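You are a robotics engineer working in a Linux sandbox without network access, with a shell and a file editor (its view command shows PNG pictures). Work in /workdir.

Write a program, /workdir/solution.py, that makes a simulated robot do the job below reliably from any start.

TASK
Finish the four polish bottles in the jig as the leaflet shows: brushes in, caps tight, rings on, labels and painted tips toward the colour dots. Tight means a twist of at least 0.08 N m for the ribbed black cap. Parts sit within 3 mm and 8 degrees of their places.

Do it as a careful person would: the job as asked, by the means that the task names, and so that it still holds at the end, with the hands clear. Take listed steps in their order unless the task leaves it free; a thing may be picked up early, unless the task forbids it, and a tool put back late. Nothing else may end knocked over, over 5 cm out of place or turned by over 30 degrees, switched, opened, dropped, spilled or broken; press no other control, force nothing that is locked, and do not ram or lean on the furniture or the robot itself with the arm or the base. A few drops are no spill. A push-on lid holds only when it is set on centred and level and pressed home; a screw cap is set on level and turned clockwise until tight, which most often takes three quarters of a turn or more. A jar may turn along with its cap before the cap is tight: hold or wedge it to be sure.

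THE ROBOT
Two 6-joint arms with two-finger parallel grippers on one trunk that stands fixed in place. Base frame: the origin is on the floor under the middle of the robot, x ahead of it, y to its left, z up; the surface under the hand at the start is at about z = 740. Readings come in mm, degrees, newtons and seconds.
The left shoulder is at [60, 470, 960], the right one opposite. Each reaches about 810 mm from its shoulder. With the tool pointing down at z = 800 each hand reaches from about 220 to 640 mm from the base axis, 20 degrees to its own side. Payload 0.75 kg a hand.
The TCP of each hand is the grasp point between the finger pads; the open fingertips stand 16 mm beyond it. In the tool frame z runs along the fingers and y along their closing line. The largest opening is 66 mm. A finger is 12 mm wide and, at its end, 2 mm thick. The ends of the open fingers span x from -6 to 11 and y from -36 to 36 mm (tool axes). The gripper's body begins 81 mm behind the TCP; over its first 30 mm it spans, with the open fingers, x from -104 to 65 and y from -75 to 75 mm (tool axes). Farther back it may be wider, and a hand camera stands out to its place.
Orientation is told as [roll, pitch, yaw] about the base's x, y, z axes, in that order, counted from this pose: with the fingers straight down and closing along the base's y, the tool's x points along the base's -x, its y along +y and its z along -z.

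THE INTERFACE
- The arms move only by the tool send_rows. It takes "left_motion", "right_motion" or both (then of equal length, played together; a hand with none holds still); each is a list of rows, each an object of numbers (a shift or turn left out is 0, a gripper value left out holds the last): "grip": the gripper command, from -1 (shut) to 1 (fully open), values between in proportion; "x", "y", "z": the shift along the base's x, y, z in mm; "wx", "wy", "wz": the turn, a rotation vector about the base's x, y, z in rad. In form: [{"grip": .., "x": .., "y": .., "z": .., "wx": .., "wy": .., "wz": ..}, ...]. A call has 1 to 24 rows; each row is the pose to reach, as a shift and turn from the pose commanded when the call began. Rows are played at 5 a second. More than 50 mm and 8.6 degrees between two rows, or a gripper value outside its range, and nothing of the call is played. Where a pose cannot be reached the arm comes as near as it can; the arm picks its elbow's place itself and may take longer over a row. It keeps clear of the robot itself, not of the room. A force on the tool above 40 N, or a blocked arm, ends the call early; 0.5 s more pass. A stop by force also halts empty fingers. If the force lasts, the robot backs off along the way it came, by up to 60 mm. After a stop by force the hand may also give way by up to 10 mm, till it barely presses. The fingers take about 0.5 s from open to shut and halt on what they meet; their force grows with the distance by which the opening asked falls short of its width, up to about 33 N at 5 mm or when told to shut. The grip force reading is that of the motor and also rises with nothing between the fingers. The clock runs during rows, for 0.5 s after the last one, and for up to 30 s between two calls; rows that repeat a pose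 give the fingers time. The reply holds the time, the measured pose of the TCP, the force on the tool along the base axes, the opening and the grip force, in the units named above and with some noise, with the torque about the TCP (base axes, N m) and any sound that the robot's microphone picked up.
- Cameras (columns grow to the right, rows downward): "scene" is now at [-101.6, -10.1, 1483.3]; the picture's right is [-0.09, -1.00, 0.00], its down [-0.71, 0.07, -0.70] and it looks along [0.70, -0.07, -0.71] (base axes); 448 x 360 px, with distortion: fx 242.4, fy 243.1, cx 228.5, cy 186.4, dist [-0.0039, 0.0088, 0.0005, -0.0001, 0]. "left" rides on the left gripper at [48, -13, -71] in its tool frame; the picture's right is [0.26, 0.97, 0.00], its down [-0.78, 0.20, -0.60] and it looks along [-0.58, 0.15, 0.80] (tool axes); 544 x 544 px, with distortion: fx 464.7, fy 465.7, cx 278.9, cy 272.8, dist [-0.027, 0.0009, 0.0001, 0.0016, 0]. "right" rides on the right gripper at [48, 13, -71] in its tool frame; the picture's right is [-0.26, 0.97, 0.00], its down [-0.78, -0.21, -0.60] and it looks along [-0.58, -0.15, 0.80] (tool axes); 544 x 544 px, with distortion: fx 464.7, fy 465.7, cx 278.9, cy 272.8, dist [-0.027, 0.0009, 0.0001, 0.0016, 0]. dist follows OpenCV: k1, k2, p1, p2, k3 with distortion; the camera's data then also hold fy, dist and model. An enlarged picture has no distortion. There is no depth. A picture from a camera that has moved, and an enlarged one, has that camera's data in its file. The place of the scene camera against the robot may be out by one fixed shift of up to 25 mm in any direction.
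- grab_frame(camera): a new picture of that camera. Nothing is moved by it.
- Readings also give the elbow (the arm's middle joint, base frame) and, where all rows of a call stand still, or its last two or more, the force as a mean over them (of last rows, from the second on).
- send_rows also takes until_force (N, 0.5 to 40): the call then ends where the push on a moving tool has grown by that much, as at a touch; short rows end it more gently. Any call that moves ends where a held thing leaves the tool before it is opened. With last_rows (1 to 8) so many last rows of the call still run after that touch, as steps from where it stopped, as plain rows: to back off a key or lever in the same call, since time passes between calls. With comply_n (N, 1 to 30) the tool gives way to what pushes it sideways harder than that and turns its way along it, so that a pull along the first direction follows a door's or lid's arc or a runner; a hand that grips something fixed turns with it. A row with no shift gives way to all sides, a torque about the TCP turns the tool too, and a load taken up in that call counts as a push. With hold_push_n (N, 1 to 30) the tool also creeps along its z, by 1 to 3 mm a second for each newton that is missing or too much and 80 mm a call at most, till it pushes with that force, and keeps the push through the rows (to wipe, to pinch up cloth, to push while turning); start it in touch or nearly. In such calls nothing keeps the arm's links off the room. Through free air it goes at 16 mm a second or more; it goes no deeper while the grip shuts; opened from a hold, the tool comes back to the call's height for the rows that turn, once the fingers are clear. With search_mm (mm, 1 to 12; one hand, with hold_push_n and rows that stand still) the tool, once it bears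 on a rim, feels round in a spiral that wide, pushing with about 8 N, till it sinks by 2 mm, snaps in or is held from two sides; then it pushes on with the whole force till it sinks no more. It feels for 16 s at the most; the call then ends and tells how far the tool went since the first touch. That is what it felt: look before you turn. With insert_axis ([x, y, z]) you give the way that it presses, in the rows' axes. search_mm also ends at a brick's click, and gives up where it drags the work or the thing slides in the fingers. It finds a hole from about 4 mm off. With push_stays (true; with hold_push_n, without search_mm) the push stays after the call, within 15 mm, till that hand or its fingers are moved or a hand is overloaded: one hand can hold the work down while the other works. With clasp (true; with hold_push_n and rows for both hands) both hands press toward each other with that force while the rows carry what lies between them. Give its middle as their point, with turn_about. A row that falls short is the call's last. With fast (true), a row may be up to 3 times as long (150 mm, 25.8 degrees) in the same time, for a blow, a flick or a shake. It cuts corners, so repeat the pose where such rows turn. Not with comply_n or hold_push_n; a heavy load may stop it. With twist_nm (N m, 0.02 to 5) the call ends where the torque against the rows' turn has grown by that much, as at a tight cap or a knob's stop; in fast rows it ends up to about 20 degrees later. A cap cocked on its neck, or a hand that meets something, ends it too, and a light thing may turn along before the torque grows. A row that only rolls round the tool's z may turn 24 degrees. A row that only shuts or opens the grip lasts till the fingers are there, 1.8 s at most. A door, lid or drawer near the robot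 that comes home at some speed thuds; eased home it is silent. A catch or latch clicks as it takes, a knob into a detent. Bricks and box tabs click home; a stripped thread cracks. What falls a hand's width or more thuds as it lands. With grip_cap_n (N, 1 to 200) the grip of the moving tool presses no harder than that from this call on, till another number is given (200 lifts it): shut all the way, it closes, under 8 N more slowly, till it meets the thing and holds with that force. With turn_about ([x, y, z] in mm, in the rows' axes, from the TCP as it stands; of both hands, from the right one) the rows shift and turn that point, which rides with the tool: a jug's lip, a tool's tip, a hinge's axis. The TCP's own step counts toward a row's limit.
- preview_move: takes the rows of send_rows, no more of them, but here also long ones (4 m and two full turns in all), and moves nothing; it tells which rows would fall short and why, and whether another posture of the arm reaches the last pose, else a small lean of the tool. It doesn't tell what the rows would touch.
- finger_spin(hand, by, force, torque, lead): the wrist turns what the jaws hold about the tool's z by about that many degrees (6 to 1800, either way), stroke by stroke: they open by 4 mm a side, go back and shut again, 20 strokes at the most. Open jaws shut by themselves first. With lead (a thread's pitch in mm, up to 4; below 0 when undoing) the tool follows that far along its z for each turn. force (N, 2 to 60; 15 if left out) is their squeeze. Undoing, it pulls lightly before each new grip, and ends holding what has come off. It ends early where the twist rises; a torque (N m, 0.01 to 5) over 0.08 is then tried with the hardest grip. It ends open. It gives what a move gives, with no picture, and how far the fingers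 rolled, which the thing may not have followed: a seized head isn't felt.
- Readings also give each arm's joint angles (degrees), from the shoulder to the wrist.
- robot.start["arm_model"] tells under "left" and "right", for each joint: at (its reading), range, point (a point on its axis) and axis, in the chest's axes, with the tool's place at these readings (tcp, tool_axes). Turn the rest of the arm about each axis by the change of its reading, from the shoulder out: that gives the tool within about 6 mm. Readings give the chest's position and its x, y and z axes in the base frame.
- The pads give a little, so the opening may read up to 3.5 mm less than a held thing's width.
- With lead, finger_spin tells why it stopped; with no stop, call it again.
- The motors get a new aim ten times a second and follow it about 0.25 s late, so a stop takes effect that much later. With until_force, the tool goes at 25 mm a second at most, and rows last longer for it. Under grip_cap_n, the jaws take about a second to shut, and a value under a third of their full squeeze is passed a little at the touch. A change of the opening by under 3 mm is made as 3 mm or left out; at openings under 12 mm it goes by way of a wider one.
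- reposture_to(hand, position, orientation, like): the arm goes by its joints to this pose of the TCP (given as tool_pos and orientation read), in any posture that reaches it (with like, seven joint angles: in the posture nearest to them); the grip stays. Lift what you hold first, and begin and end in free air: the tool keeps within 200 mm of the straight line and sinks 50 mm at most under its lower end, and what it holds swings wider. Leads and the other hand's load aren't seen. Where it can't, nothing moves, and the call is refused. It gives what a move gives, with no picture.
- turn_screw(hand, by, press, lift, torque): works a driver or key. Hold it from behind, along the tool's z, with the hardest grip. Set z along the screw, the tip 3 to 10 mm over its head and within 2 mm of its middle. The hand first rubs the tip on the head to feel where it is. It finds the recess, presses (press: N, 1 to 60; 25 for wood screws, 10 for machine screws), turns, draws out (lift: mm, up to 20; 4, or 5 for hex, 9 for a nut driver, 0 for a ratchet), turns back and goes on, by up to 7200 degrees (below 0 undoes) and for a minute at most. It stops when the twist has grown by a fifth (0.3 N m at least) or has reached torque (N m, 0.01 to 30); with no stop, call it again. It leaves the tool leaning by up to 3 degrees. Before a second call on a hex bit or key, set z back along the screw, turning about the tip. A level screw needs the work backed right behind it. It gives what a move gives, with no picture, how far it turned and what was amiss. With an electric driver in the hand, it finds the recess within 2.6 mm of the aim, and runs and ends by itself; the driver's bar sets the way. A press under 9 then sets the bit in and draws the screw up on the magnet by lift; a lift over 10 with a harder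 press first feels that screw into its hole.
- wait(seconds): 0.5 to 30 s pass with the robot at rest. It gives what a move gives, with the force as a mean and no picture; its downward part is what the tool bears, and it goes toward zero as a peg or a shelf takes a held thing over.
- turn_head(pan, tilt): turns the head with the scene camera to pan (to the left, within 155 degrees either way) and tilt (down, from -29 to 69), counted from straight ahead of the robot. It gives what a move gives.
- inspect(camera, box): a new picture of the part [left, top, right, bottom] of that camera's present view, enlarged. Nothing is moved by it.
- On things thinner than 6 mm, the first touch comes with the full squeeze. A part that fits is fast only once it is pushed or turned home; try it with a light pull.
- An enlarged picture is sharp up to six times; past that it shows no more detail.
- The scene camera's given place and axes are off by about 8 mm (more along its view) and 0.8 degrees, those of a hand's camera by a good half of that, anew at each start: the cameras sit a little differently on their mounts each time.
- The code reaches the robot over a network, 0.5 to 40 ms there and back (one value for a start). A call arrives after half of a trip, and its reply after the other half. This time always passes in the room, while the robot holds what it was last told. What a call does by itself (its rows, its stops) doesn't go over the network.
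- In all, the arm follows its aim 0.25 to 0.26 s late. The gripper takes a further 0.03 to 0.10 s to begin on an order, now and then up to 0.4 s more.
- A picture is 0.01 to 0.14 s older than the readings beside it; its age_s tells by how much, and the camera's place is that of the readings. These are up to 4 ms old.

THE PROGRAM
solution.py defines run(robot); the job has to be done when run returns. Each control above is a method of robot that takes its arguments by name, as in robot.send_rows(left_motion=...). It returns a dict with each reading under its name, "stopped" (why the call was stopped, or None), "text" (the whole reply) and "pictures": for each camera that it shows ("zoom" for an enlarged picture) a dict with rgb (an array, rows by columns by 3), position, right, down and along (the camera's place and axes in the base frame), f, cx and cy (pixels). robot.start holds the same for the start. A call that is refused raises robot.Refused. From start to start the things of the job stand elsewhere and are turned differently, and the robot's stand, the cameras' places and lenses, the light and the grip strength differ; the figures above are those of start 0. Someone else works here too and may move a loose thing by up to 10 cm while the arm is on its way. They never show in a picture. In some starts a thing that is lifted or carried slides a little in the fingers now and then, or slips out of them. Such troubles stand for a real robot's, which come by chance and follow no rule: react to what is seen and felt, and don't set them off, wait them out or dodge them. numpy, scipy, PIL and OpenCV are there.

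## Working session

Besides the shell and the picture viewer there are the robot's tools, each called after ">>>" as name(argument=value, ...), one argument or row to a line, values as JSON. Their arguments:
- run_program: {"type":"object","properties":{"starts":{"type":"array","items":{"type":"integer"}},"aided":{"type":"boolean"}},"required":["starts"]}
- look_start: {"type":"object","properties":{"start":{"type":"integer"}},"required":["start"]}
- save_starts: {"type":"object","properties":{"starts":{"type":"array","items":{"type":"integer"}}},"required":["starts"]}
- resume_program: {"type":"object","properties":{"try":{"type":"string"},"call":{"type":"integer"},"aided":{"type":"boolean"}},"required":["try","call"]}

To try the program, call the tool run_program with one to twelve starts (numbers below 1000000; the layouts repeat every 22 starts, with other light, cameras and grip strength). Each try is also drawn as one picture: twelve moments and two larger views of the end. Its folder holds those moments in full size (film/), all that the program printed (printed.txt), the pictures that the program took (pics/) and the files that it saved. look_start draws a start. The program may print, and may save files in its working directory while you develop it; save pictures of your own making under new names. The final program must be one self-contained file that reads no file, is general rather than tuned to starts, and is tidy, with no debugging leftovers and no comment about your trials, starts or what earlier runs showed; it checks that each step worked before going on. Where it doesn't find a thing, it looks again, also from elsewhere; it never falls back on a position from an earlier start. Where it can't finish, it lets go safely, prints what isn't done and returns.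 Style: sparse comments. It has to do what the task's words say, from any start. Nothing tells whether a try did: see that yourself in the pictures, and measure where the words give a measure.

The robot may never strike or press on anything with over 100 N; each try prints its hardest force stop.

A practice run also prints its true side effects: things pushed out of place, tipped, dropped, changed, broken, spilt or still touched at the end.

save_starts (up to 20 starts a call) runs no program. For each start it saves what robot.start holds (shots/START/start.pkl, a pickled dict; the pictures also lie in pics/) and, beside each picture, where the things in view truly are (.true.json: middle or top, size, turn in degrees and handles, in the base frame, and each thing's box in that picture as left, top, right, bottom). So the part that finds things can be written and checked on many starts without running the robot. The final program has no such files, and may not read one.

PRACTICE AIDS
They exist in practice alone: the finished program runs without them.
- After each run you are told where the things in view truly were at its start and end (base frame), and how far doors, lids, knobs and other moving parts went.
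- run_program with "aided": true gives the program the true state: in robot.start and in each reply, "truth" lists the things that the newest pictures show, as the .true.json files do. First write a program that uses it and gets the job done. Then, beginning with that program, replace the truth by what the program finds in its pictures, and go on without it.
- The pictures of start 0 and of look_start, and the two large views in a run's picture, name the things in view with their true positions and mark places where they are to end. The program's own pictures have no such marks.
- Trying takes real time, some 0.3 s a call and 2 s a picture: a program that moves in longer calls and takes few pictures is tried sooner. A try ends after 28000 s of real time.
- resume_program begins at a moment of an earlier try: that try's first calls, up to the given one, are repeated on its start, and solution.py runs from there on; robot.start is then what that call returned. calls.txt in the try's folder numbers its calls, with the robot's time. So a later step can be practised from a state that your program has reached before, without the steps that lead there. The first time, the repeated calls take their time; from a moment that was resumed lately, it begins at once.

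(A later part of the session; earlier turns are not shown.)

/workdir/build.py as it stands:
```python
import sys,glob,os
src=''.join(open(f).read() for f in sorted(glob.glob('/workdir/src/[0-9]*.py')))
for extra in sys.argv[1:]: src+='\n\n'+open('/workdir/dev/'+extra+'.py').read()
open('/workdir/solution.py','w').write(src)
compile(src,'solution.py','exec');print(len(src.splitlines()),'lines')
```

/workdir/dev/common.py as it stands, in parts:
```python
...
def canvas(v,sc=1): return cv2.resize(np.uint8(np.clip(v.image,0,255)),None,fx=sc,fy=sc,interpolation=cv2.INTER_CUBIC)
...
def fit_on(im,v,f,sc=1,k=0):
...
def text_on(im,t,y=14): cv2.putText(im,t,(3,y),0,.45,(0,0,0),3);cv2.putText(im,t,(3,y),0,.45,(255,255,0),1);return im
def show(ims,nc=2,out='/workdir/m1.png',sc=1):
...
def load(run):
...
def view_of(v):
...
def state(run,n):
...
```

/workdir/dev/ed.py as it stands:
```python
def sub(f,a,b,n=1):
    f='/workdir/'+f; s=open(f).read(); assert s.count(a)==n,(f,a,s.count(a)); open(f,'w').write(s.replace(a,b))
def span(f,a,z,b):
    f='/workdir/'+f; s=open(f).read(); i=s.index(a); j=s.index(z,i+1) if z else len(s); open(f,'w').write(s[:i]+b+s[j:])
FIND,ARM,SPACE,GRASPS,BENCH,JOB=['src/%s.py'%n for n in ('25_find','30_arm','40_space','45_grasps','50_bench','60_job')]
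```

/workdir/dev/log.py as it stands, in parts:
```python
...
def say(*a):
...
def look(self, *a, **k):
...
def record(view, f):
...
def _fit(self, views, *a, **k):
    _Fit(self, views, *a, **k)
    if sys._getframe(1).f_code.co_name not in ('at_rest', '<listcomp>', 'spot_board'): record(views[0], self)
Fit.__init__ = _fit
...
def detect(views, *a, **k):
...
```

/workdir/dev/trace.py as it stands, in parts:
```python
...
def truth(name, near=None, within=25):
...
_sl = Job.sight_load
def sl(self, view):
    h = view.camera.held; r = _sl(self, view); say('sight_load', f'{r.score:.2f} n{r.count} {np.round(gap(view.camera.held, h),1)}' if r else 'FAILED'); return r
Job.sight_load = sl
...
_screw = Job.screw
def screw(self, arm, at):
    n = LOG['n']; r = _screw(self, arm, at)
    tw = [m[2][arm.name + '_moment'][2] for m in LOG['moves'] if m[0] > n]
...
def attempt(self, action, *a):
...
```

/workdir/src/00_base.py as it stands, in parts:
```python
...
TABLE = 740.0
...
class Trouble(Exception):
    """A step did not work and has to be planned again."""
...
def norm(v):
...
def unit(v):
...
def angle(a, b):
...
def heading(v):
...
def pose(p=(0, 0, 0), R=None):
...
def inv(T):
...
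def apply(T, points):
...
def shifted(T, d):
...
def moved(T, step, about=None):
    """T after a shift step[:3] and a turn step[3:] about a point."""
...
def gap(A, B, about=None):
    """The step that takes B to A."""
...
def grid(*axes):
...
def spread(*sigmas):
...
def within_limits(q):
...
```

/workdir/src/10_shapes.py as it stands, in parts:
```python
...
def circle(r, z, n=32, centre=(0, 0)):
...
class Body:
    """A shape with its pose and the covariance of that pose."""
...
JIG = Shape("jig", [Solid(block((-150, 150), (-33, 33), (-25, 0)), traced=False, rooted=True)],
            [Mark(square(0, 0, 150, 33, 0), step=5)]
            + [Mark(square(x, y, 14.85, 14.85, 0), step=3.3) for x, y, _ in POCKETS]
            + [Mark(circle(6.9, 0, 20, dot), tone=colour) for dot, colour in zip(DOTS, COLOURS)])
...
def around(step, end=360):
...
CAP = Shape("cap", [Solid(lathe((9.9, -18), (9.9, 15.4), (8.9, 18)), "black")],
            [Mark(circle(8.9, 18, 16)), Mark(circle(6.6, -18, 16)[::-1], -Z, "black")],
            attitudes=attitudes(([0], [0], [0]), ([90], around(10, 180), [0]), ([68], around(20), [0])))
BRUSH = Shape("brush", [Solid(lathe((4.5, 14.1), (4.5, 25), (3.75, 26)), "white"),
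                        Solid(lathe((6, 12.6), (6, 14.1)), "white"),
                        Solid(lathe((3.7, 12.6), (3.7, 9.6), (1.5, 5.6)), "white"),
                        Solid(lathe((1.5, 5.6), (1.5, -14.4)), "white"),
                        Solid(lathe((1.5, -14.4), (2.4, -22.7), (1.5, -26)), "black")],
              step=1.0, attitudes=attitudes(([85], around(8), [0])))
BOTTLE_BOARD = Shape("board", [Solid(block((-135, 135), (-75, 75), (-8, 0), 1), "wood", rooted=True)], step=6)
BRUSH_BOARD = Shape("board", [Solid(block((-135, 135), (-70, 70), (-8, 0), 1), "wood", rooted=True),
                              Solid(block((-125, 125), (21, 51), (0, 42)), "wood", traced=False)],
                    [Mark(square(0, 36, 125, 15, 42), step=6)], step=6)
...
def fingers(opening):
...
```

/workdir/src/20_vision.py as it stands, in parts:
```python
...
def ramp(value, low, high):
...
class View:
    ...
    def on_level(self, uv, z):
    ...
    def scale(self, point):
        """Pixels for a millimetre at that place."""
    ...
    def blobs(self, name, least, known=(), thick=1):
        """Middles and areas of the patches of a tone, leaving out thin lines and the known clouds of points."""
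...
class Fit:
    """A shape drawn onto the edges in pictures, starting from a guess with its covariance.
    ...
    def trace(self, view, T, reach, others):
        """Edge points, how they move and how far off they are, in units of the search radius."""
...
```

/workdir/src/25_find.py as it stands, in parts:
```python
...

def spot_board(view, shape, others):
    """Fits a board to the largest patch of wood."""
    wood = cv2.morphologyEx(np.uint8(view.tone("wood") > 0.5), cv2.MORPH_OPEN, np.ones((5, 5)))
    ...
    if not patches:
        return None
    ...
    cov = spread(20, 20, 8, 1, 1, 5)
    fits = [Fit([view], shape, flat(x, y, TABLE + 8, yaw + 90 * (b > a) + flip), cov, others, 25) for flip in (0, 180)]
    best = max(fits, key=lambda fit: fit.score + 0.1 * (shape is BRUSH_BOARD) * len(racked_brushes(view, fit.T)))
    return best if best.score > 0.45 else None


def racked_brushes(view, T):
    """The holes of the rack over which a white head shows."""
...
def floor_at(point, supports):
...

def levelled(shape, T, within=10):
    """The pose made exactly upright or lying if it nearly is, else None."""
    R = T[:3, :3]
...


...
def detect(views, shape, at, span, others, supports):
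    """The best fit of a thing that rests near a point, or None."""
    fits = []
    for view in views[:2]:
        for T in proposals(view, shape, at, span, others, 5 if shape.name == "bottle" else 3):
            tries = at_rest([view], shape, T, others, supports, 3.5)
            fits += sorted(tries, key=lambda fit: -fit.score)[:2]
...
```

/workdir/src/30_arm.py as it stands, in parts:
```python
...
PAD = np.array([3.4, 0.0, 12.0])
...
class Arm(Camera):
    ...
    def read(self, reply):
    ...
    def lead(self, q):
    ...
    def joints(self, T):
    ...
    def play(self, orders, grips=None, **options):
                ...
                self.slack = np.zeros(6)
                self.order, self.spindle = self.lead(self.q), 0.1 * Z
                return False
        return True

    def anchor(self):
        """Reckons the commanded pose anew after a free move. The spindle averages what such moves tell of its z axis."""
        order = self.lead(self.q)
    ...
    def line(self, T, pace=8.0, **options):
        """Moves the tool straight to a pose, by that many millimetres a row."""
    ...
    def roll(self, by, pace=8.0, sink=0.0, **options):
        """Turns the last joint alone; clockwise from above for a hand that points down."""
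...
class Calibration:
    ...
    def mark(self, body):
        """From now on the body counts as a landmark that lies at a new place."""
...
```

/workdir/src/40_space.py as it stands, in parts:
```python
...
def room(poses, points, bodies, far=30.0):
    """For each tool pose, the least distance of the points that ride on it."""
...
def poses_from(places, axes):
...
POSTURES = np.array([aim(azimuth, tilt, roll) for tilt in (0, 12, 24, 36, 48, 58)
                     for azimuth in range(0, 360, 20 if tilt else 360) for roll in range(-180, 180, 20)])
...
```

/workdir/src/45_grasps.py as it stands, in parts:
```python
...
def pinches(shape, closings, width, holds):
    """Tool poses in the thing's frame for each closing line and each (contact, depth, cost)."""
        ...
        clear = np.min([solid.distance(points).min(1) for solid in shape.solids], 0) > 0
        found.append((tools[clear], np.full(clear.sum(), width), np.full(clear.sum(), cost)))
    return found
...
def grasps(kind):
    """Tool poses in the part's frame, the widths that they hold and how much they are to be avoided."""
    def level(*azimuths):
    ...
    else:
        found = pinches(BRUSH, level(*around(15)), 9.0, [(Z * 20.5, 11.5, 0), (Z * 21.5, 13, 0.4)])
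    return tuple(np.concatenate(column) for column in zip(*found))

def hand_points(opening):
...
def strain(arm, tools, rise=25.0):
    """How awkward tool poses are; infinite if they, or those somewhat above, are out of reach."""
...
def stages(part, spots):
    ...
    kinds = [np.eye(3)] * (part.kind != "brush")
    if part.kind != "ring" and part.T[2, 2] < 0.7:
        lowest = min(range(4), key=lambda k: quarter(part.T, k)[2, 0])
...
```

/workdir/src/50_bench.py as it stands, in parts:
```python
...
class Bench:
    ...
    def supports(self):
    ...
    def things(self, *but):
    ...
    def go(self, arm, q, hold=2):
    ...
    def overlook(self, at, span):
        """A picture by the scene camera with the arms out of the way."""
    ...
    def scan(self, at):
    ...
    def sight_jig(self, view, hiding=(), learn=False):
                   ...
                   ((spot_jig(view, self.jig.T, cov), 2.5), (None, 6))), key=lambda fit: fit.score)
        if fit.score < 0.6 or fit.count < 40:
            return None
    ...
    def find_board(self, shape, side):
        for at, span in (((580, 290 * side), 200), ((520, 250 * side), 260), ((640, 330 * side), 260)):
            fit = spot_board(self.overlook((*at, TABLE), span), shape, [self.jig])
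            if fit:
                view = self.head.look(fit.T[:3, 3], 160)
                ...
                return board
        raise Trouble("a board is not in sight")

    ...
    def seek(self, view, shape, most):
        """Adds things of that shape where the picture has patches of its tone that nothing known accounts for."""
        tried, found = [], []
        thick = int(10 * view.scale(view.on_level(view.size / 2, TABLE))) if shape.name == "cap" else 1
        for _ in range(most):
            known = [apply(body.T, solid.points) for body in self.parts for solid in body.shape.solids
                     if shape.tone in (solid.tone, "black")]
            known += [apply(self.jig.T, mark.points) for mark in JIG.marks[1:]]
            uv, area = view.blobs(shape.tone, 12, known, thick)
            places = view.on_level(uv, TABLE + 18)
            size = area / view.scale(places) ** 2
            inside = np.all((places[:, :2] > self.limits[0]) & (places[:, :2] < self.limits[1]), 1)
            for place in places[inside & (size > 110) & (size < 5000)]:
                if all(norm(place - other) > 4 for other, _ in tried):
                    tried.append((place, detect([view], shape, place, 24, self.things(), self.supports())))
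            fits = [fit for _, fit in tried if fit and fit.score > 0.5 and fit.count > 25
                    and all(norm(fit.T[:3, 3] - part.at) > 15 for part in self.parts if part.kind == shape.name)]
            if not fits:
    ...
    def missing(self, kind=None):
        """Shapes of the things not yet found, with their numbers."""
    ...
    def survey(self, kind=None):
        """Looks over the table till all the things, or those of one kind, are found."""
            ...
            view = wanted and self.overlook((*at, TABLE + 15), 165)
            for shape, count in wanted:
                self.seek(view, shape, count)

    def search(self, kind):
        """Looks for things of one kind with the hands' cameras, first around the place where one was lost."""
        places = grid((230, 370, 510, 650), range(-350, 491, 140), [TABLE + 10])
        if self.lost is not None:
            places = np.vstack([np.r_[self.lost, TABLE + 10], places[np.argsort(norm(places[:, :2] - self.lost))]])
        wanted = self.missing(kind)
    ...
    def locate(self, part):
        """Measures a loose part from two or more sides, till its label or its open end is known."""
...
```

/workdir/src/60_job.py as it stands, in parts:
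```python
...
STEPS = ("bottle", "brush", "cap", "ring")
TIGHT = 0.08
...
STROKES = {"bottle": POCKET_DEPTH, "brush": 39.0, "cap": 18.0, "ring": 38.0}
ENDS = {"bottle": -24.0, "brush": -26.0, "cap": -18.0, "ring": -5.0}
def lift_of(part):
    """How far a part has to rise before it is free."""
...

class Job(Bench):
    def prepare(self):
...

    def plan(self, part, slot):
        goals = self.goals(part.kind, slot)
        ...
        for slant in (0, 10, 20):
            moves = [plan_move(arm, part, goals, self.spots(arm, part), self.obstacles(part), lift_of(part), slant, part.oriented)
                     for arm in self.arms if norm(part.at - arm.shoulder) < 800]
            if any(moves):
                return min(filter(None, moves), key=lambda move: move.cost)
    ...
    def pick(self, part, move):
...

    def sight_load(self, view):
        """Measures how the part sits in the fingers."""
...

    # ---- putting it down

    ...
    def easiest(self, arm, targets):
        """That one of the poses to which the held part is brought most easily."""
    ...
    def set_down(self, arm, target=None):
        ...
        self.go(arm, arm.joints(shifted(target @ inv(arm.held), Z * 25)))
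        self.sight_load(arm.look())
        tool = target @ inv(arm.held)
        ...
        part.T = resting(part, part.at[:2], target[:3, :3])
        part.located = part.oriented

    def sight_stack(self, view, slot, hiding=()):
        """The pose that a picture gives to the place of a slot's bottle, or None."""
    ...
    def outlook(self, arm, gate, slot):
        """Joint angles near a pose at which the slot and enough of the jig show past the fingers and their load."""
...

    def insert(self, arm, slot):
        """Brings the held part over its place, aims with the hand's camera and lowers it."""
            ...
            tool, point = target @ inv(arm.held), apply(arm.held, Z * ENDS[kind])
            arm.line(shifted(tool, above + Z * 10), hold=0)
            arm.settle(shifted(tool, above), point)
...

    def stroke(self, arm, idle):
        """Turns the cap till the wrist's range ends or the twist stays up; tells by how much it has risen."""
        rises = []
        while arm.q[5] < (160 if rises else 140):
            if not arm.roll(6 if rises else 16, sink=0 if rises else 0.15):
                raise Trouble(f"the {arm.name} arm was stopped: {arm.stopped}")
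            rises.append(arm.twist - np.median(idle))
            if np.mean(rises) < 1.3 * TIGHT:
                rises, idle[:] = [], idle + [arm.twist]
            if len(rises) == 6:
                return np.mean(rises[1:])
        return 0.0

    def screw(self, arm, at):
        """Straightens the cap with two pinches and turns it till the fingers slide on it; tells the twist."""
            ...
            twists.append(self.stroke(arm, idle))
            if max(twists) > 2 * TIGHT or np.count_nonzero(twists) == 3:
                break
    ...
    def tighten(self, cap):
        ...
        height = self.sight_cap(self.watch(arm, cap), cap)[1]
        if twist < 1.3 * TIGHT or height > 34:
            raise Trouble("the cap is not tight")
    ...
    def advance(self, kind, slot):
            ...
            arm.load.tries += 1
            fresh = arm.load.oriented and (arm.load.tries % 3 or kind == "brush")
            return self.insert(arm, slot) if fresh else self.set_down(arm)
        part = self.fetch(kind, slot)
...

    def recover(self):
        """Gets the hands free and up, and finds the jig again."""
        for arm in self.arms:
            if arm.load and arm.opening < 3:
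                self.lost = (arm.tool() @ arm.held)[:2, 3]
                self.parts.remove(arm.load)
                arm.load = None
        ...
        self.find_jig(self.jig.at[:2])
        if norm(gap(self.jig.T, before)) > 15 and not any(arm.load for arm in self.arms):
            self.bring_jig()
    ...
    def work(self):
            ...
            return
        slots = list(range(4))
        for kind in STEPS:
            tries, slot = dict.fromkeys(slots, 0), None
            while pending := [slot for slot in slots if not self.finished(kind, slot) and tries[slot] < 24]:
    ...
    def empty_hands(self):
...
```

View /workdir/m1.png

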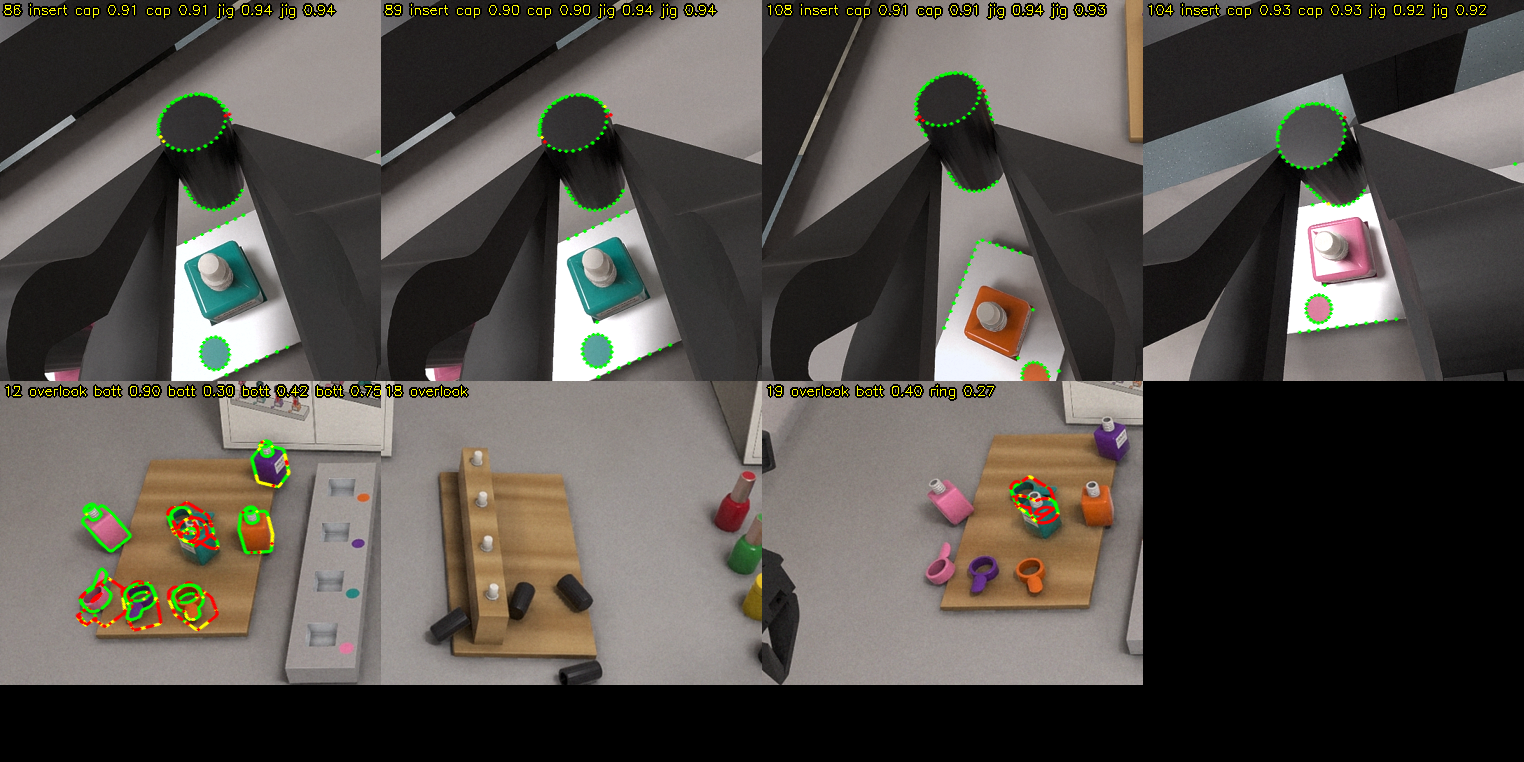

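```bash
cd /workdir && grep -n "stopped" runs/033_start3/log.txt | cut -c1-260; N=22 W=170 ./ln 033_start3 961 1170 | grep -v find_jig; cat > /tmp/a.py <<'E'
exec(open('/workdir/dev/common.py').read())
L=load('033_start3')
for n,a,r in L['moves']:
    if r.get('stopped'): print(n,a,{k:v for k,v in r.items() if 'open' in k or 'gripper_f' in k})
B=state('033_start18',1015)
p=[p for p in B.parts if p.kind=='cap' and p.slot is None][0];print(p.T)
tools,w,fl=grasps('cap')
for arm in B.arms:
    T=p.T@tools;q=arm.joints(T);ok=within_limits(q);s=strain(arm,T)
    print(arm.name,np.isfinite(q).all(1).sum(),ok.sum(),np.isfinite(s).sum())
    for i in np.flatnonzero(np.isfinite(q).all(1)&(angle(T[:,:3,2],-Z)<64)):print('  ',w[i],round(angle(T[i,:3,2],-Z)),T[i,2,0].round(2),q[i].round(),s[i].round(1),room(T[i:i+1],hand_points(30),[]).round(1))
print(pickle.load(open('shots/0/start.pkl','rb'))['arm_model']['right'])
E
python3 /tmp/a.py | cut -c1-900 | head -50
```

```text
136:[1130 1691s v104] stopped: stopped in row 2 (right hand): the held thing left the tool; the commanded pose is now the measured one
137:[1130 1691s v104] TROUBLE advance ['cap', 3] the right arm was stopped: stopped in row 2 (right hand): the held thing left the tool; the commanded pose is now the measured one
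[964 1488s v100] sight_cap height 38.4 truth [] jig [([340.0, -8.0, 752.0], -81.0, 0)]
[1073 1618s v100] stroke 0.10 q5 70
[1084 1634s v100] stroke 0.09 q5 -112
[1094 1643s v100] stroke 0.10 q5 -113
[1095 1645s v100] screw 0.10 calls 129 idle [0.12, 0.13, 0.06, 0.03, 0.1] median 0.08 last [-0.02, -0.07, 0.36, 0.37, 0.12, 0.3, 0.1, 0.1, 0.06]
[1099 1650s v101] sight_cap height 31.1 truth [] jig [([340.0, -8.0, 752.0], -81.0, 0)]
[1099 1650s v101] TROUBLE advance ['cap', 3] the cap is not tight
[1106 1662s v104] sight_cap height 30.8 truth [] jig [([340.0, -8.0, 752.0], -81.0, 0)]
[1130 1691s v104] stopped: stopped in row 2 (right hand): the held thing left the tool; the commanded pose is now the measured one
[1130 1691s v104] TROUBLE advance ['cap', 3] the right arm was stopped: stopped in row 2 (right hand): the held thing left the tool; the commanded pose is now the measure
[1137 1704s v107] sight_cap height 31.0 truth [] jig [([340.0, -8.0, 752.0], -81.0, 0)]
[1162 1733s v107] stroke 0.18 q5 -113
[1163 1735s v107] screw 0.18 calls 24 idle [0.04, 0.03, 0.16, 0.05, 0.1] median 0.03 last [-0.05, -0.07, 0.38, 0.34, 0.14, 0.21, 0.3, 0.15, 0.14]
[1167 1740s v108] sight_cap height 31.5 truth [] jig [([340.0, -8.0, 752.0], -81.0, 0)]
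1130 {'right_motion': {'x': -5.684341886080802e-14, 'y': 1.1368683772161603e-13, 'z': -0.14999999999986358, 'wx': 0.0034645100427237365, 'wy': 0.014048607955396373, 'wz': -0.2788775596029138, 'grip': -1.0}} {'left_opening': 65.9, 'left_gripper_force': 0.0, 'right_opening': 0.0, 'right_gripper_force': 25.4}
[[  0.    -0.65  -0.76 640.49]
 [ -0.    -0.76   0.65   1.2 ]
 [ -1.    -0.    -0.   750.99]
 [  0.     0.     0.     1.  ]]
left 320 0 0
   19.8 52 0.61 [-45.  80.  26.  45.  37. 157.] inf [-9.9]
   19.8 60 0.7 [-44.  74.  43.  73.  23. 128.] inf [-31.4]
   19.8 47 0.68 [-42.  76.  31.  24.  31. 166.] inf [-4.2]
   19.8 56 0.78 [-41.  71.  45.  49.  14. 141.] inf [-28.2]
   19.8 45 0.71 [ -38.   75.   32.   -3.   29. -179.] inf [1.1]
   19.8 54 0.81 [ -38.   71.   46.   -9.   11. -173.] inf [-22.3]
   19.8 63 0.89 [ -38.   71.   52. -165.    7.  -16.] inf [-46.3]
   19.8 47 0.68 [ -35.   77.   29.  -28.   34. -165.] inf [-4.2]
   19.8 56 0.78 [ -35.   72.   44.  -54.   17. -139.] inf [-28.2]
   19.8 52 0.61 [ -31.   85.   15.  -43.   43. -163.] inf [-9.9]
   19.8 60 0.7 [ -32.   75.   40.  -72.   26. -133.] inf [-31.4]
   19.8 60 -0.7 [-44.  74.  40.  69.  24. -48.] inf [-8.8]
   19.8 56 -0.78 [-41.  72.  43.  45.  15. -35.] inf [-3.]
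   19.8 47 -0.68 [-42.  78.  25.  22.  34. -12.] inf [-2.9]
   19.8 63 -0.89 [ -38.   70.   51. -162.    6.  160.] inf [-11.9]
   19.8 54 -0.81 [-38.  71.  44.  -7.  12.   6.] inf [1.7]
   19.8 45 -0.71 [-38.  77.  27.  -3.  33.   1.] inf [1.1]
   19.8 56 -0.78 [-35.  72.  42. -50.  18.  37.] inf [-3.]
   19.8 47 -0.68 [-35.  80.  21. -25.  37.  12.] inf [-2.9]
   19.8 60 -0.7 [-32.  76.  38. -68.  27.  43.] inf [-8.8]
   19.8 52 0.61 [-45.  79.  26.  45.  37. 157.] inf [-7.4]
   19.8 60 0.7 [-44.  73.  43.  73.  23. 128.] inf [-29.4]
   19.8 47 0.68 [-42.  75.  31.  24.  31. 166.] inf [-1.5]
   19.8 56 0.78 [-41.  71.  46.  49.  14. 140.] inf [-25.9]
   19.8 45 0.71 [ -38.   75.   32.   -3.   30. -179.] inf [3.9]
   19.8 54 0.81 [ -38.   70.   46.   -9.   11. -173.] inf [-19.9]
   19.8 63 0.89 [ -38.   70.   53. -165.    7.  -16.] inf [-44.5]
   19.8 47 0.68 [ -35.   77.   29.  -28.   34. -165.] inf [-1.4]
   19.8 56 0.78 [ -35.   71.   44.  -54.   17. -139.] inf [-25.9]
   19.8 52 0.61 [ -31.   85.   15.  -43.   43. -163.] inf [-7.4]
   19.8 60 0.7 [ -32.   74.   41.  -72.   26. -133.] inf [-29.4]
   19.8 60 -0.7 [-45.  74.  41.  69.  24. -48.] inf [-6.8]
   19.8 56 -0.78 [-42.  71.  44.  45.  16. -35.] inf [-0.8]
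   19.8 47 -0.68 [-42.  78.  26.  22.  34. -12.] inf [-0.2]
   19.8 63 -0.89 [ -38.   70.   52. -162.    6.  161.] inf [-10.1]
   19.8 54 -0.81 [-38.  71.  44.  -7.  13.   6.] inf [4.]
   19.8 45 -0.71 [-38.  77.  27.  -3.  33.   1.] inf [3.9]
   19.8 56 -0.78 [-35.  72.  42. -50.  18.  37.] inf [-0.7]
   19.8 47 -0.68 [-35.  80.  21. -25.  37.  12.] inf [-0.2]
   19.8 60 -0.7 [-32.  75.  38. -68.  27.  43.] inf [-6.8]
right 106 0 0
   19.8 62 -0.15 [  31.   88.   14.   60.   42. -151.] inf [-20.2]
   19.8 60 -0.08 [  33.   76.   38.   71.   26. -165.] inf [-16.6]
   19.8 60 0.0 [  37.   72.   45.   75.   13. -168.] inf [-14.2]
```

```bash
cd /workdir && python3 - <<'E'
exec(open('/workdir/dev/common.py').read())
L=load('033_start18')
for i in list(range(47,92)):
    v=L['views'][i];c=[(t['centre'],t['tilt']) for t in v['truth'] if 'ribbed' in t['name'] and t['centre'][1]>-150]
    b=[t['centre'] for t in v['truth'] if 'brush board' in t['name']]
    if c or b: print(i,v['n'],v['cam'],v['tag'],c,b)
m=pickle.load(open('shots/0/start.pkl','rb'))['arm_model']['right'];print([j['range'] for j in m['joints']] if 'joints' in m else m.keys())
E
./vw 033_start18 80-82,86-88 6 0.45
```

```text
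47 184 scene overlook [([518.0, -121.0, 757.0], 120)] []
48 185 scene find_board [([518.0, -121.0, 757.0], 120)] []
49 186 scene overlook [([518.0, -121.0, 757.0], 120)] []
50 187 scene find_board [([518.0, -121.0, 757.0], 120)] []
51 188 scene overlook [([518.0, -121.0, 757.0], 120)] []
52 189 scene overlook [([518.0, -121.0, 757.0], 120)] []
53 190 scene overlook [([518.0, -121.0, 757.0], 120)] []
54 191 scene overlook [([518.0, -121.0, 757.0], 120)] []
55 192 scene overlook [([518.0, -121.0, 757.0], 120)] []
56 193 scene overlook [([518.0, -121.0, 757.0], 120)] []
57 194 scene overlook [([518.0, -121.0, 757.0], 120)] []
58 195 scene overlook [([518.0, -121.0, 757.0], 120)] []
59 197 right watch [([518.0, -121.0, 757.0], 120)] []
60 199 right watch [([518.0, -121.0, 757.0], 120)] []
61 201 right watch [([518.0, -121.0, 757.0], 120)] []
62 205 left watch [([518.0, -121.0, 757.0], 120)] []
63 207 left watch [([518.0, -121.0, 757.0], 120)] []
64 210 left pick [([518.0, -121.0, 757.0], 120)] []
65 221 left insert [([518.0, -121.0, 757.0], 120)] []
66 239 right watch [([518.0, -121.0, 757.0], 120)] []
67 244 left watch [([518.0, -121.0, 757.0], 120)] []
68 246 left watch [([518.0, -121.0, 757.0], 120)] []
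69 248 left pick [([518.0, -121.0, 757.0], 120)] []
70 260 left set_down [([518.0, -121.0, 757.0], 120)] []
71 271 left pick [([518.0, -121.0, 757.0], 120)] []
72 280 left insert [([518.0, -121.0, 757.0], 120)] []
73 296 left watch [([518.0, -121.0, 757.0], 120)] []
74 298 left watch [([518.0, -121.0, 757.0], 120)] []
75 300 left watch [([518.0, -121.0, 757.0], 120)] []
76 302 left watch [([518.0, -121.0, 757.0], 120)] []
77 305 left pick [([518.0, -121.0, 757.0], 120)] []
78 315 left insert [([518.0, -121.0, 757.0], 120)] []
79 330 left watch [([518.0, -121.0, 757.0], 120)] []
80 334 right watch [([518.0, -121.0, 757.0], 120)] []
81 336 right watch [([518.0, -121.0, 757.0], 120)] []
82 338 right pick [([518.0, -121.0, 757.0], 120)] []
83 350 right insert [([518.0, -122.0, 757.0], 119)] []
84 370 right watch [([518.0, -122.0, 757.0], 119)] []
85 372 right watch [([518.0, -122.0, 757.0], 119)] []
86 374 right watch [([518.0, -122.0, 757.0], 119)] []
87 376 right watch [([518.0, -122.0, 757.0], 119)] []
88 378 right pick [([518.0, -122.0, 757.0], 119)] []
89 388 right insert [([636.0, 1.0, 750.0], 90)] []
90 409 right watch [([636.0, 1.0, 750.0], 90)] []
91 411 right watch [([636.0, 1.0, 750.0], 90)] []
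dict_keys(['at', 'range', 'point', 'axis', 'slides', 'tcp', 'tool_axes'])
```

View /workdir/m1.png

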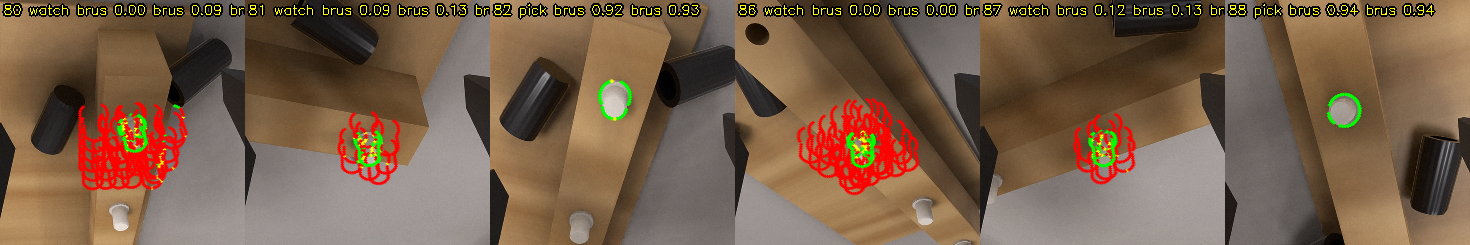

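```bash
cd /workdir && cat > dev/tw.py <<'E'
exec(open('/workdir/dev/common.py').read())
for d in sorted(glob.glob('/workdir/runs/'+sys.argv[1]+'_*')):
    L=pickle.load(open(d+'/log.pkl','rb'));seq=[];last=0
    for n,a,r in L['moves']:
        side=[k[:-7] for k in a if k.endswith('motion')][0];m=a[side+'_motion']
        if m['grip']==-1 and m['wz']<-.08 and abs(m['x'])+abs(m['y'])<1e-6:
            if n>last+12: seq.append([])
            seq[-1].append(r[side+'_moment'][2]);last=n
    for s in seq:
        s=np.array(s);b=np.median(s[:60]) if len(s)>50 else .08
        print(d[-7:],len(s),'med %.2f sd %.3f top'%(b,s[:62].std()),np.int32(np.sort(s[:62]-b)[-4:]*100),'tail',' '.join('%d'%(100*x) for x in (s-b)[63 if len(s)>50 else 0:]))
E
python3 dev/tw.py 033; python3 -c "
import pickle;m=pickle.load(open('/workdir/shots/0/start.pkl','rb'))['arm_model']['right'];print(m['range'])"
```

```text
_start1 72 med 0.13 sd 0.038 top [4 4 6 7] tail -3 1 0 10 13 13 23 15 15
_start1 72 med 0.09 sd 0.029 top [5 5 6 6] tail 4 2 3 13 15 18 26 28 12
_start1 73 med 0.09 sd 0.033 top [6 7 7 8] tail -1 -3 -6 5 17 11 29 32 23 16
_start1 73 med 0.11 sd 0.029 top [4 5 5 5] tail 4 3 -3 6 17 19 22 22 39 41
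start13 73 med 0.12 sd 0.023 top [3 3 3 4] tail -7 -7 3 7 15 22 26 16 15 5
start13 74 med 0.09 sd 0.029 top [5 5 6 7] tail 0 -3 0 0 5 23 28 11 9 22 22
start13 72 med 0.11 sd 0.036 top [5 6 6 8] tail -2 -3 0 13 19 19 16 9 25
start18 73 med 0.12 sd 0.035 top [4 5 5 6] tail -3 -4 1 10 20 30 40 35 20 17
start18 73 med 0.13 sd 0.025 top [4 4 4 6] tail 1 0 0 7 17 32 40 12 21 26
start18 73 med 0.12 sd 0.032 top [4 4 5 7] tail 3 0 0 3 16 28 25 19 31 38
_start3 78 med 0.11 sd 0.032 top [5 5 5 6] tail 0 3 -3 14 14 16 26 16 3 20 25 24 19 16 23
_start3 73 med 0.10 sd 0.030 top [4 4 4 6] tail -4 3 -3 4 20 13 28 28 18 10
_start3 73 med 0.10 sd 0.031 top [4 4 4 4] tail -2 -1 3 7 20 17 12 7 24 29
_start3 87 med 0.10 sd 0.036 top [4 4 6 7] tail -4 4 4 9 10 7 32 22 9 17 0 0 26 30 0 20 -1 -5 26 27 1 20 0 0
_start3 5 med 0.08 sd 0.110 top [ 5  6  9 20] tail 20 6 9 5 -14
_start3 6 med 0.08 sd 0.092 top [13 21 26 30] tail 30 26 6 13 21 6
[[-175.0, 175.0], [-104.0, 70.0], [0.0, 0.0], [2.0, 178.0], [-175.0, 175.0], [-105.0, 126.0], [-175.0, 175.0]]
```

```bash
cd /workdir && cat runs/03[23]_*/log.txt | awk '/\] pick /{k=$5; sub(/.*-/,"",k)} /sight_load [01]/{a[k]=a[k]" "$5"/"substr($6,2)} END{for(k in a) print k":"a[k]}' | cut -c1-700
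```

```text
cap: 0.90/63 0.91/61 0.91/63 0.91/63 0.91/61 0.91/62 0.91/61 0.91/62 0.91/63 0.91/62 0.90/62 0.91/63 0.91/62 0.91/61 0.90/61 0.91/61 0.91/61 0.90/62 0.91/61 0.91/62 0.91/61 0.89/62 0.92/62 0.91/61 0.92/63 0.87/61 0.91/61 0.90/63 0.90/62 0.91/61 0.91/62 0.90/62 0.91/61 0.91/63 0.91/62 0.91/62 0.90/61 0.91/62 0.91/61 0.90/62 0.91/62 0.91/62 0.90/61 0.91/61 0.90/62 0.90/63 0.90/61 0.91/61 0.91/60 0.91/61 0.90/62 0.91/62 0.90/60 0.91/63 0.90/60 0.90/61 0.91/61 0.90/62 0.89/60 0.55/42 0.62/41 0.63/42 0.91/43 0.79/46 0.61/42 0.61/42 0.62/42 0.88/44 0.87/73 0.89/70 0.89/69 0.89/70 0.90/67 0.90/68 0.90/68 0.90/68 0.90/68 0.90/68 0.93/68 0.93/61 0.76/60 0.85/44 0.85/44 0.62/44 0.79/43 0.61/71 0.62/71
ring: 0.78/104 0.91/98 0.80/93 0.82/101 0.86/111 0.78/114 0.88/96 0.85/97 0.92/101 0.79/112 0.91/98 0.87/101 0.92/105 0.77/120 0.90/100 0.92/98 0.83/108 0.84/100 0.86/100 0.81/103
brush: 0.81/44 0.80/41 0.76/50 0.79/41 0.77/42 0.73/50 0.55/13 0.82/42 0.80/37 0.78/52 0.79/41 0.78/40 0.77/48 0.52/12 0.75/37 0.65/19 0.81/41 0.76/33
bottle: 0.71/115 0.72/112 0.70/112 0.75/124 0.65/126 0.79/105 0.79/116 0.85/103 0.85/103 0.71/112 0.80/113 0.63/125 0.73/111 0.60/111 0.75/112 0.74/121 0.68/115 0.74/121 0.64/124 0.78/112 0.73/126 0.82/117 0.72/113 0.77/114 0.73/125 0.66/111 0.79/113 0.76/110 0.73/111 0.70/110 0.69/110 0.82/116 0.80/111 0.68/116 0.69/106 0.69/120 0.80/118
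```

```bash
cd /workdir && cat > /tmp/e.py <<'E'
exec(open('/workdir/dev/ed.py').read())
# boards keep their orientation
sub(FIND,'''def spot_board(view, shape, others):
    """Fits a board to the largest patch of wood."""''','''def spot_board(view, shape, others, last=None):
    """Fits a board to the largest patch of wood; its brushes, or else its last pose, tell which way round it lies."""''')
sub(FIND,'''for flip in (0, 180)]
    best = max(fits, key=lambda fit: fit.score + 0.1 * (shape is BRUSH_BOARD) * len(racked_brushes(view, fit.T)))
''','''for flip in (0, 180)]
    if last:
        best = max(fits, key=lambda fit: fit.T[:3, 0] @ last.T[:3, 0])
    else:
        best = max(fits, key=lambda fit: fit.score + 0.1 * (shape is BRUSH_BOARD) * len(racked_brushes(view, fit.T)))
''')
sub(BENCH,'''        for at, span in (((580, 290 * side), 200), ((520, 250 * side), 260), ((640, 330 * side), 260)):
            fit = spot_board(self.overlook((*at, TABLE), span), shape, [self.jig])
''','''        last = next((board for board in self.boards if board.shape is shape), None)
        for at, span in (((580, 290 * side), 200), ((520, 250 * side), 260), ((640, 330 * side), 260)):
            fit = spot_board(self.overlook((*at, TABLE), span), shape, [self.jig], last)
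''')
sub(BENCH,'''        raise Trouble("a board is not in sight")''','''        if not last:
            raise Trouble("a board is not in sight")
        return last''')
sub(BENCH,'if fit.score < 0.6 or fit.count < 40:','if fit.score < (0.6 if fit.count >= 40 else 0.75) or fit.count < 20:')
# fallen brushes
sub(FIND,'''def levelled(shape''','''def detect_fallen(views, at, span, others, supports):
    """The best fit of a brush that lies near a point with its bristles on a dark speck, or None."""
    view, fits = views[0], []
    for speck in view.blobs("black", 6)[0]:
        for floor in {TABLE} | {body.at[2] for body in supports}:
            tip = view.on_level(speck, floor + 2.4)
            if norm((tip - at)[:2]) < span + 22 and floor_at(tip, supports) == floor:
                fits += [Fit([view], BRUSH, pose(tip - R @ BRISTLES, R), spread(2, 2, 1, 4, 4, 4), others, 2.5)
                         for R in BRUSH.attitudes]
    best = max(fits, key=lambda fit: fit.score, default=None)
    return best and Fit(views, BRUSH, best.T, spread(4, 4, 2, 6, 6, 6), others, 2.5)


def levelled(shape''')
sub('src/10_shapes.py','''BOTTLE_BOARD =''','''BRISTLES = Z * -20.5
BOTTLE_BOARD =''')
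sub(FIND,'''    """The best fit of a thing that rests near a point, or None."""
    fits = []
''','''    """The best fit of a thing that rests near a point, or None."""
    if shape is BRUSH:
        return detect_fallen(views, at, span, others, supports)
    fits = []
''')
span(BENCH,'        tried, found = [], []','            fits = [fit for _, fit in tried','''        tried, found = [], []
        thick = int(10 * view.scale(view.on_level(view.size / 2, TABLE))) if shape is CAP else 1
        tone, least, largest, span = ("black", 12, 130, 0) if shape is BRUSH else (shape.tone, 110, 5000, 24)
        for _ in range(most):
            known = [apply(body.T, solid.points) for body in self.parts for solid in body.shape.solids
                     if tone in (solid.tone, "black")]
            known += [apply(self.jig.T, mark.points) for mark in JIG.marks[1:]]
            uv, area = view.blobs(tone, 12, known, thick)
            places = view.on_level(uv, TABLE + 18)
            size = area / view.scale(places) ** 2
            inside = np.all((places[:, :2] > self.limits[0]) & (places[:, :2] < self.limits[1]), 1)
            for place in places[inside & (size > least) & (size < largest)]:
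                if all(norm(place - other) > 4 for other, _ in tried):
                    tried.append((place, detect([view], shape, place, span, self.things(), self.supports())))
''')
sub(BENCH,'''            for shape, count in wanted:
                self.seek(view, shape, count)
''','''            for shape, count in wanted:
                self.seek(view, shape, count)
        for board, kinds in zip(self.boards, (("bottle", "ring"), ("cap",))):
            wanted = [(shape, count) for shape, count in self.missing(kind) if shape.name in kinds]
            view = wanted and self.scan(board.at)
            for shape, count in wanted:
                self.seek(view, shape, count)
''')
# grasps
sub(GRASPS,'''        found = pinches(BRUSH, level(*around(15)), 9.0, [(Z * 20.5, 11.5, 0), (Z * 21.5, 13, 0.4)])
''','''        found = pinches(BRUSH, level(*around(15)), 9.0, [(Z * 20.5, 11.5, 0), (Z * 21.5, 13, 0.4), (Z * 21, 14.5, 1.5)])
        for tools, _, costs in found:
            costs += 3.5 * (tools[:, 2, 0] > 0.2)  # the head would hide the stem from the hand's camera
''')
sub(GRASPS,'np.full(clear.sum(), cost)))','np.full(clear.sum(), float(cost))))')
sub(GRASPS,'''    if part.kind != "ring" and part.T[2, 2] < 0.7:''','''    if part.kind == "brush" or (part.kind != "ring" and part.T[2, 2] < 0.7):''')
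# slips
sub(ARM,'''                self.order, self.spindle = self.lead(self.q), 0.1 * Z
                return False
''','''                self.order, self.spindle = self.lead(self.q), 0.1 * Z
            if self.load and self.opening < 3:
                raise Trouble(f"the {self.load.kind} has slipped out")
            if self.stopped:
                return False
''')
span(JOB,'    def sight_load(self','    # ---- putting it down','''    def sight_load(self, arm, view, tool=None):
        """Measures how the part sits in the fingers, in which it may have slid or swung."""
        def fit_from(step, reach):
            fit = Fit([view], part.shape, tool @ moved(arm.held, step, PAD), axes @ spread(3, 0.5, 3, 1.5, 6, 1.5) @ axes.T,
                      (), reach)
            fit.worth = fit.score * (fit.count >= 28) - 0.05 * any(step) - abs(step[4]) / 500
            return fit

        part, tool = arm.load, arm.tool() if tool is None else tool
        axes = block_diag(tool[:3, :3], tool[:3, :3])
        steps = np.vstack([grid([0], [0], [0], [0], range(-77, 78, 7), [0]), np.c_[circle(7, 0, 6)[:, [0, 2, 1]], np.zeros((6, 3))]])
        fit = max([fit_from(np.zeros(6), 2)] + [fit_from(step, 4.5) for step in steps], key=lambda fit: fit.worth)
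        if fit.worth < (0.6 if part.kind == "brush" else 0.45):
            return None
        arm.held = inv(tool) @ fit.T
        return fit

    def show_load(self, arm):
        """Turns the side of the fingers to the scene camera and measures the load in its picture."""
        at = np.array([380, 150 * arm.side, 930])
        tools, sight = poses_from(at, POSTURES), unit(self.head.place(None)[:3, 3] - at) @ POSTURES
        costs = strain(arm, tools) - 6 * np.abs(sight[:, 1]) + 10 * ramp(sight[:, 2], -0.35, -0.6)
        self.go(arm, arm.joints(tools[costs.argmin()]))
        view = self.head.look(at, 70)
        hand = Fit([view], fingers(arm.opening), arm.tool(), spread(4, 4, 4, 0.7, 0.7, 0.7), (), 8)
        view.screens = [Body(hand.shape, hand.T)]
        return hand.score > 0.5 and self.sight_load(arm, view, hand.T)

''')
sub(JOB,'self.sight_load(arm.look())','self.sight_load(arm, arm.look())')
sub(JOB,'part.located = part.oriented\n','part.located = part.oriented and part.kind != "brush"\n')
span(JOB,'    def insert(self','            arm.line(shifted(tool, above + Z * 10), hold=0)','''    def take_aim(self, arm, slot, above):
        """Brings the held part near its place and measures both; tells the tool pose that seats it."""
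        part, shown = arm.load, False
        for _ in range(3):
            held, target = arm.held, self.easiest(arm, self.goals(part.kind, slot))
            self.go(arm, self.outlook(arm, shifted(target @ inv(held), above), slot))
            view = arm.look()
            if not (self.sight_load(arm, view) or shown):
                shown = True
                self.show_load(arm)
            elif norm(gap(arm.held, held)[3:]) < 8:
                load = Body(part.shape, arm.tool() @ arm.held)
                base = self.sight_stack(view, slot, [load])
                if base is None:
                    raise Trouble("the jig has moved")
                goals = self.goals(part.kind, slot, base)
                return goals[np.argmax(goals[:, :3, 0] @ load.T[:3, 0])] @ inv(arm.held)
        raise Trouble(f"the {part.kind} does not stay put in the fingers")

    def insert(self, arm, slot):
        """Lowers the held part into its place and lets it go."""
        part, kind = arm.load, arm.load.kind
        above = Z * (STROKES[kind] + 4)
        for _ in range(3):
            tool = self.take_aim(arm, slot, above)
            point = apply(arm.held, Z * ENDS[kind])
''')
# tightness
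span(JOB,'    def stroke(self','    def screw(self','''    def stroke(self, arm, idle):
        """Turns the cap till the wrist's range ends or the twist rises; tells the second highest rise."""
        rises = []
        while arm.q[5] < (160 if rises else 140) and len(rises) < 7:
            if not arm.roll(6 if rises else 16, sink=0 if rises else 0.15):
                raise Trouble(f"the {arm.name} arm was stopped: {arm.stopped}")
            rise = arm.twist - np.median(idle)
            if rises or rise > 1.3 * TIGHT:
                rises.append(rise)
            else:
                idle.append(arm.twist)
        return sorted(rises + [0.0, 0.0])[-2]

''')
sub(JOB,'if max(twists) > 2 * TIGHT or np.count_nonzero(twists) == 3:','if max(twists) > 2 * TIGHT or np.sum(np.array(twists) > TIGHT) == 3:')
sub(JOB,'if twist < 1.3 * TIGHT or height > 34:','if twist < 1.5 * TIGHT or height > 34:')
sub(JOB,'''            fresh = arm.load.oriented and (arm.load.tries % 3 or kind == "brush")
            return self.insert(arm, slot) if fresh else self.set_down(arm)''','''            return self.insert(arm, slot) if arm.load.oriented and arm.load.tries % 3 else self.set_down(arm)''')
# leaning caps
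sub(JOB,'''    def plan(self, part, slot):''','''    def plan(self, part, slot, direct=True):''')
sub(JOB,'''lift_of(part), slant, part.oriented)
''','''lift_of(part), slant,
                               direct and part.oriented)
''')
sub(JOB,'''    def recover(self):
        """Gets the hands free and up, and finds the jig again."""
        for arm in self.arms:
            if arm.load and arm.opening < 3:
                self.lost = (arm.tool() @ arm.held)[:2, 3]
''','''    def secure(self, cap):
        """Moves a cap that leans on the rack to the bare table, before a jog can make it roll away."""
        self.locate(cap)
        if leans(cap):
            move = self.plan(cap, 0, direct=False)
            self.pick(cap, move)
            self.set_down(move.arm, move.target)

    def recover(self):
        """Gets the hands free and up, and finds the jig and what has slipped out."""
        fallen = []
        for arm in self.arms:
            if arm.load and arm.opening < 3:
                self.lost = (arm.tool() @ arm.held)[:2, 3]
                fallen.append(arm.load.kind)
''')
sub(JOB,'''        if norm(gap(self.jig.T, before)) > 15 and''','''        for kind in fallen:
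            self.survey(kind)
        if norm(gap(self.jig.T, before)) > 15 and''')
sub(JOB,'''class Job(Bench):''','''def leans(part):
    return part.kind == "cap" and 0.2 < abs(part.T[2, 2]) < 0.95


class Job(Bench):''')
sub(JOB,'''        slots = list(range(4))
        for kind in STEPS:
''','''        for cap in list(filter(leans, self.parts)):
            if not self.attempt(self.secure, cap):
                self.attempt(self.recover)
                self.empty_hands()
        slots = list(range(4))
        for kind in STEPS:
''')
sub('dev/trace.py','''def sl(self, view):
    h = view.camera.held; r = _sl(self, view); say('sight_load', f'{r.score:.2f} n{r.count} {np.round(gap(view.camera.held, h),1)}' if r else 'FAILED'); return r''','''def sl(self, arm, view, *a):
    h = arm.held; r = _sl(self, arm, view, *a); record(view, r); d = gap(arm.held, h)
    say('sight_load', (f'{r.score:.2f} n{r.count} {np.round(d,1)}' + ' SLID' * bool(norm(d[:3]) > 4 or norm(d[3:]) > 6) if r else 'NONE'), view.camera.name * (view.camera is not arm))
    if a: say('  load tilt %.1f' % angle((arm.tool() @ arm.held)[:3, 2], Z), (arm.tool() @ arm.held)[:3, 3], truth({'cap': 'ribbed', 'brush': 'bottle brush'}.get(arm.load.kind, arm.load.colour), arm.tool()[:3, 3], 50))
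    return r''')
sub('dev/log.py',"('at_rest', '<listcomp>', 'spot_board')","('at_rest', '<listcomp>', 'spot_board', 'fit_from', 'fit_at')")
sub('sm','TROUBLE|stopped|text|FAILED|','TROUBLE|text|SLID|secure|scene$|')
E
python3 /tmp/e.py && python3 build.py log trace && cat > /tmp/a.py <<'E'
exec(open('/workdir/dev/common.py').read())
B=state('033_start18',37);print([(p.at.round().tolist(),p.T[2,2].round(2)) for p in B.parts if p.kind=='cap'])
B=state('033_start13',681);L=load('033_start13')
br=[p for p in B.parts if p.kind=='brush' and p.slot==3][0];B.parts.remove(br)
ims=[]
for i,v in enumerate(L['views']):
    if 684<=v['n']<=696:
        w=view_of(v);t=time.time();f=B.seek(w,BRUSH,1);print(i,v['cam'],v['tag'],[(p.at.round(1),round(heading(p.T[:3,2])),round(angle(p.T[:3,2],Z))) for p in f],round(time.time()-t,1))
        im=canvas(w,.8)
        for p in f: B.parts.remove(p);F=Fit([w],BRUSH,p.T,spread(1,1,1,1,1,1),B.things(),1);fit_on(im,w,F,.8);text_on(im,'%.2f'%F.score)
        if v['cam']!='scene' or f: ims.append(im)
show(ims,4)
E
python3 /tmp/a.py
```

```text
2403 lines
[([557.0, -196.0, 758.0], np.float64(-0.0)), ([571.0, -253.0, 758.0], np.float64(-0.0)), ([471.0, -246.0, 750.0], np.float64(-0.0)), ([525.0, -122.0, 756.0], np.float64(0.43))]
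105 left watch [] 0.0
106 left watch [] 1.0
107 left watch [] 0.0
108 scene overlook [] 3.2
109 scene find_board [] 3.5
110 scene overlook [] 0.7
111 scene find_board [] 1.3
112 scene overlook [(array([326.2,  86.1, 769.4]), 124, 88)] 2.0
113 scene find_jig [(array([325.1,  87.4, 769.2]), 123, 91)] 1.4
```

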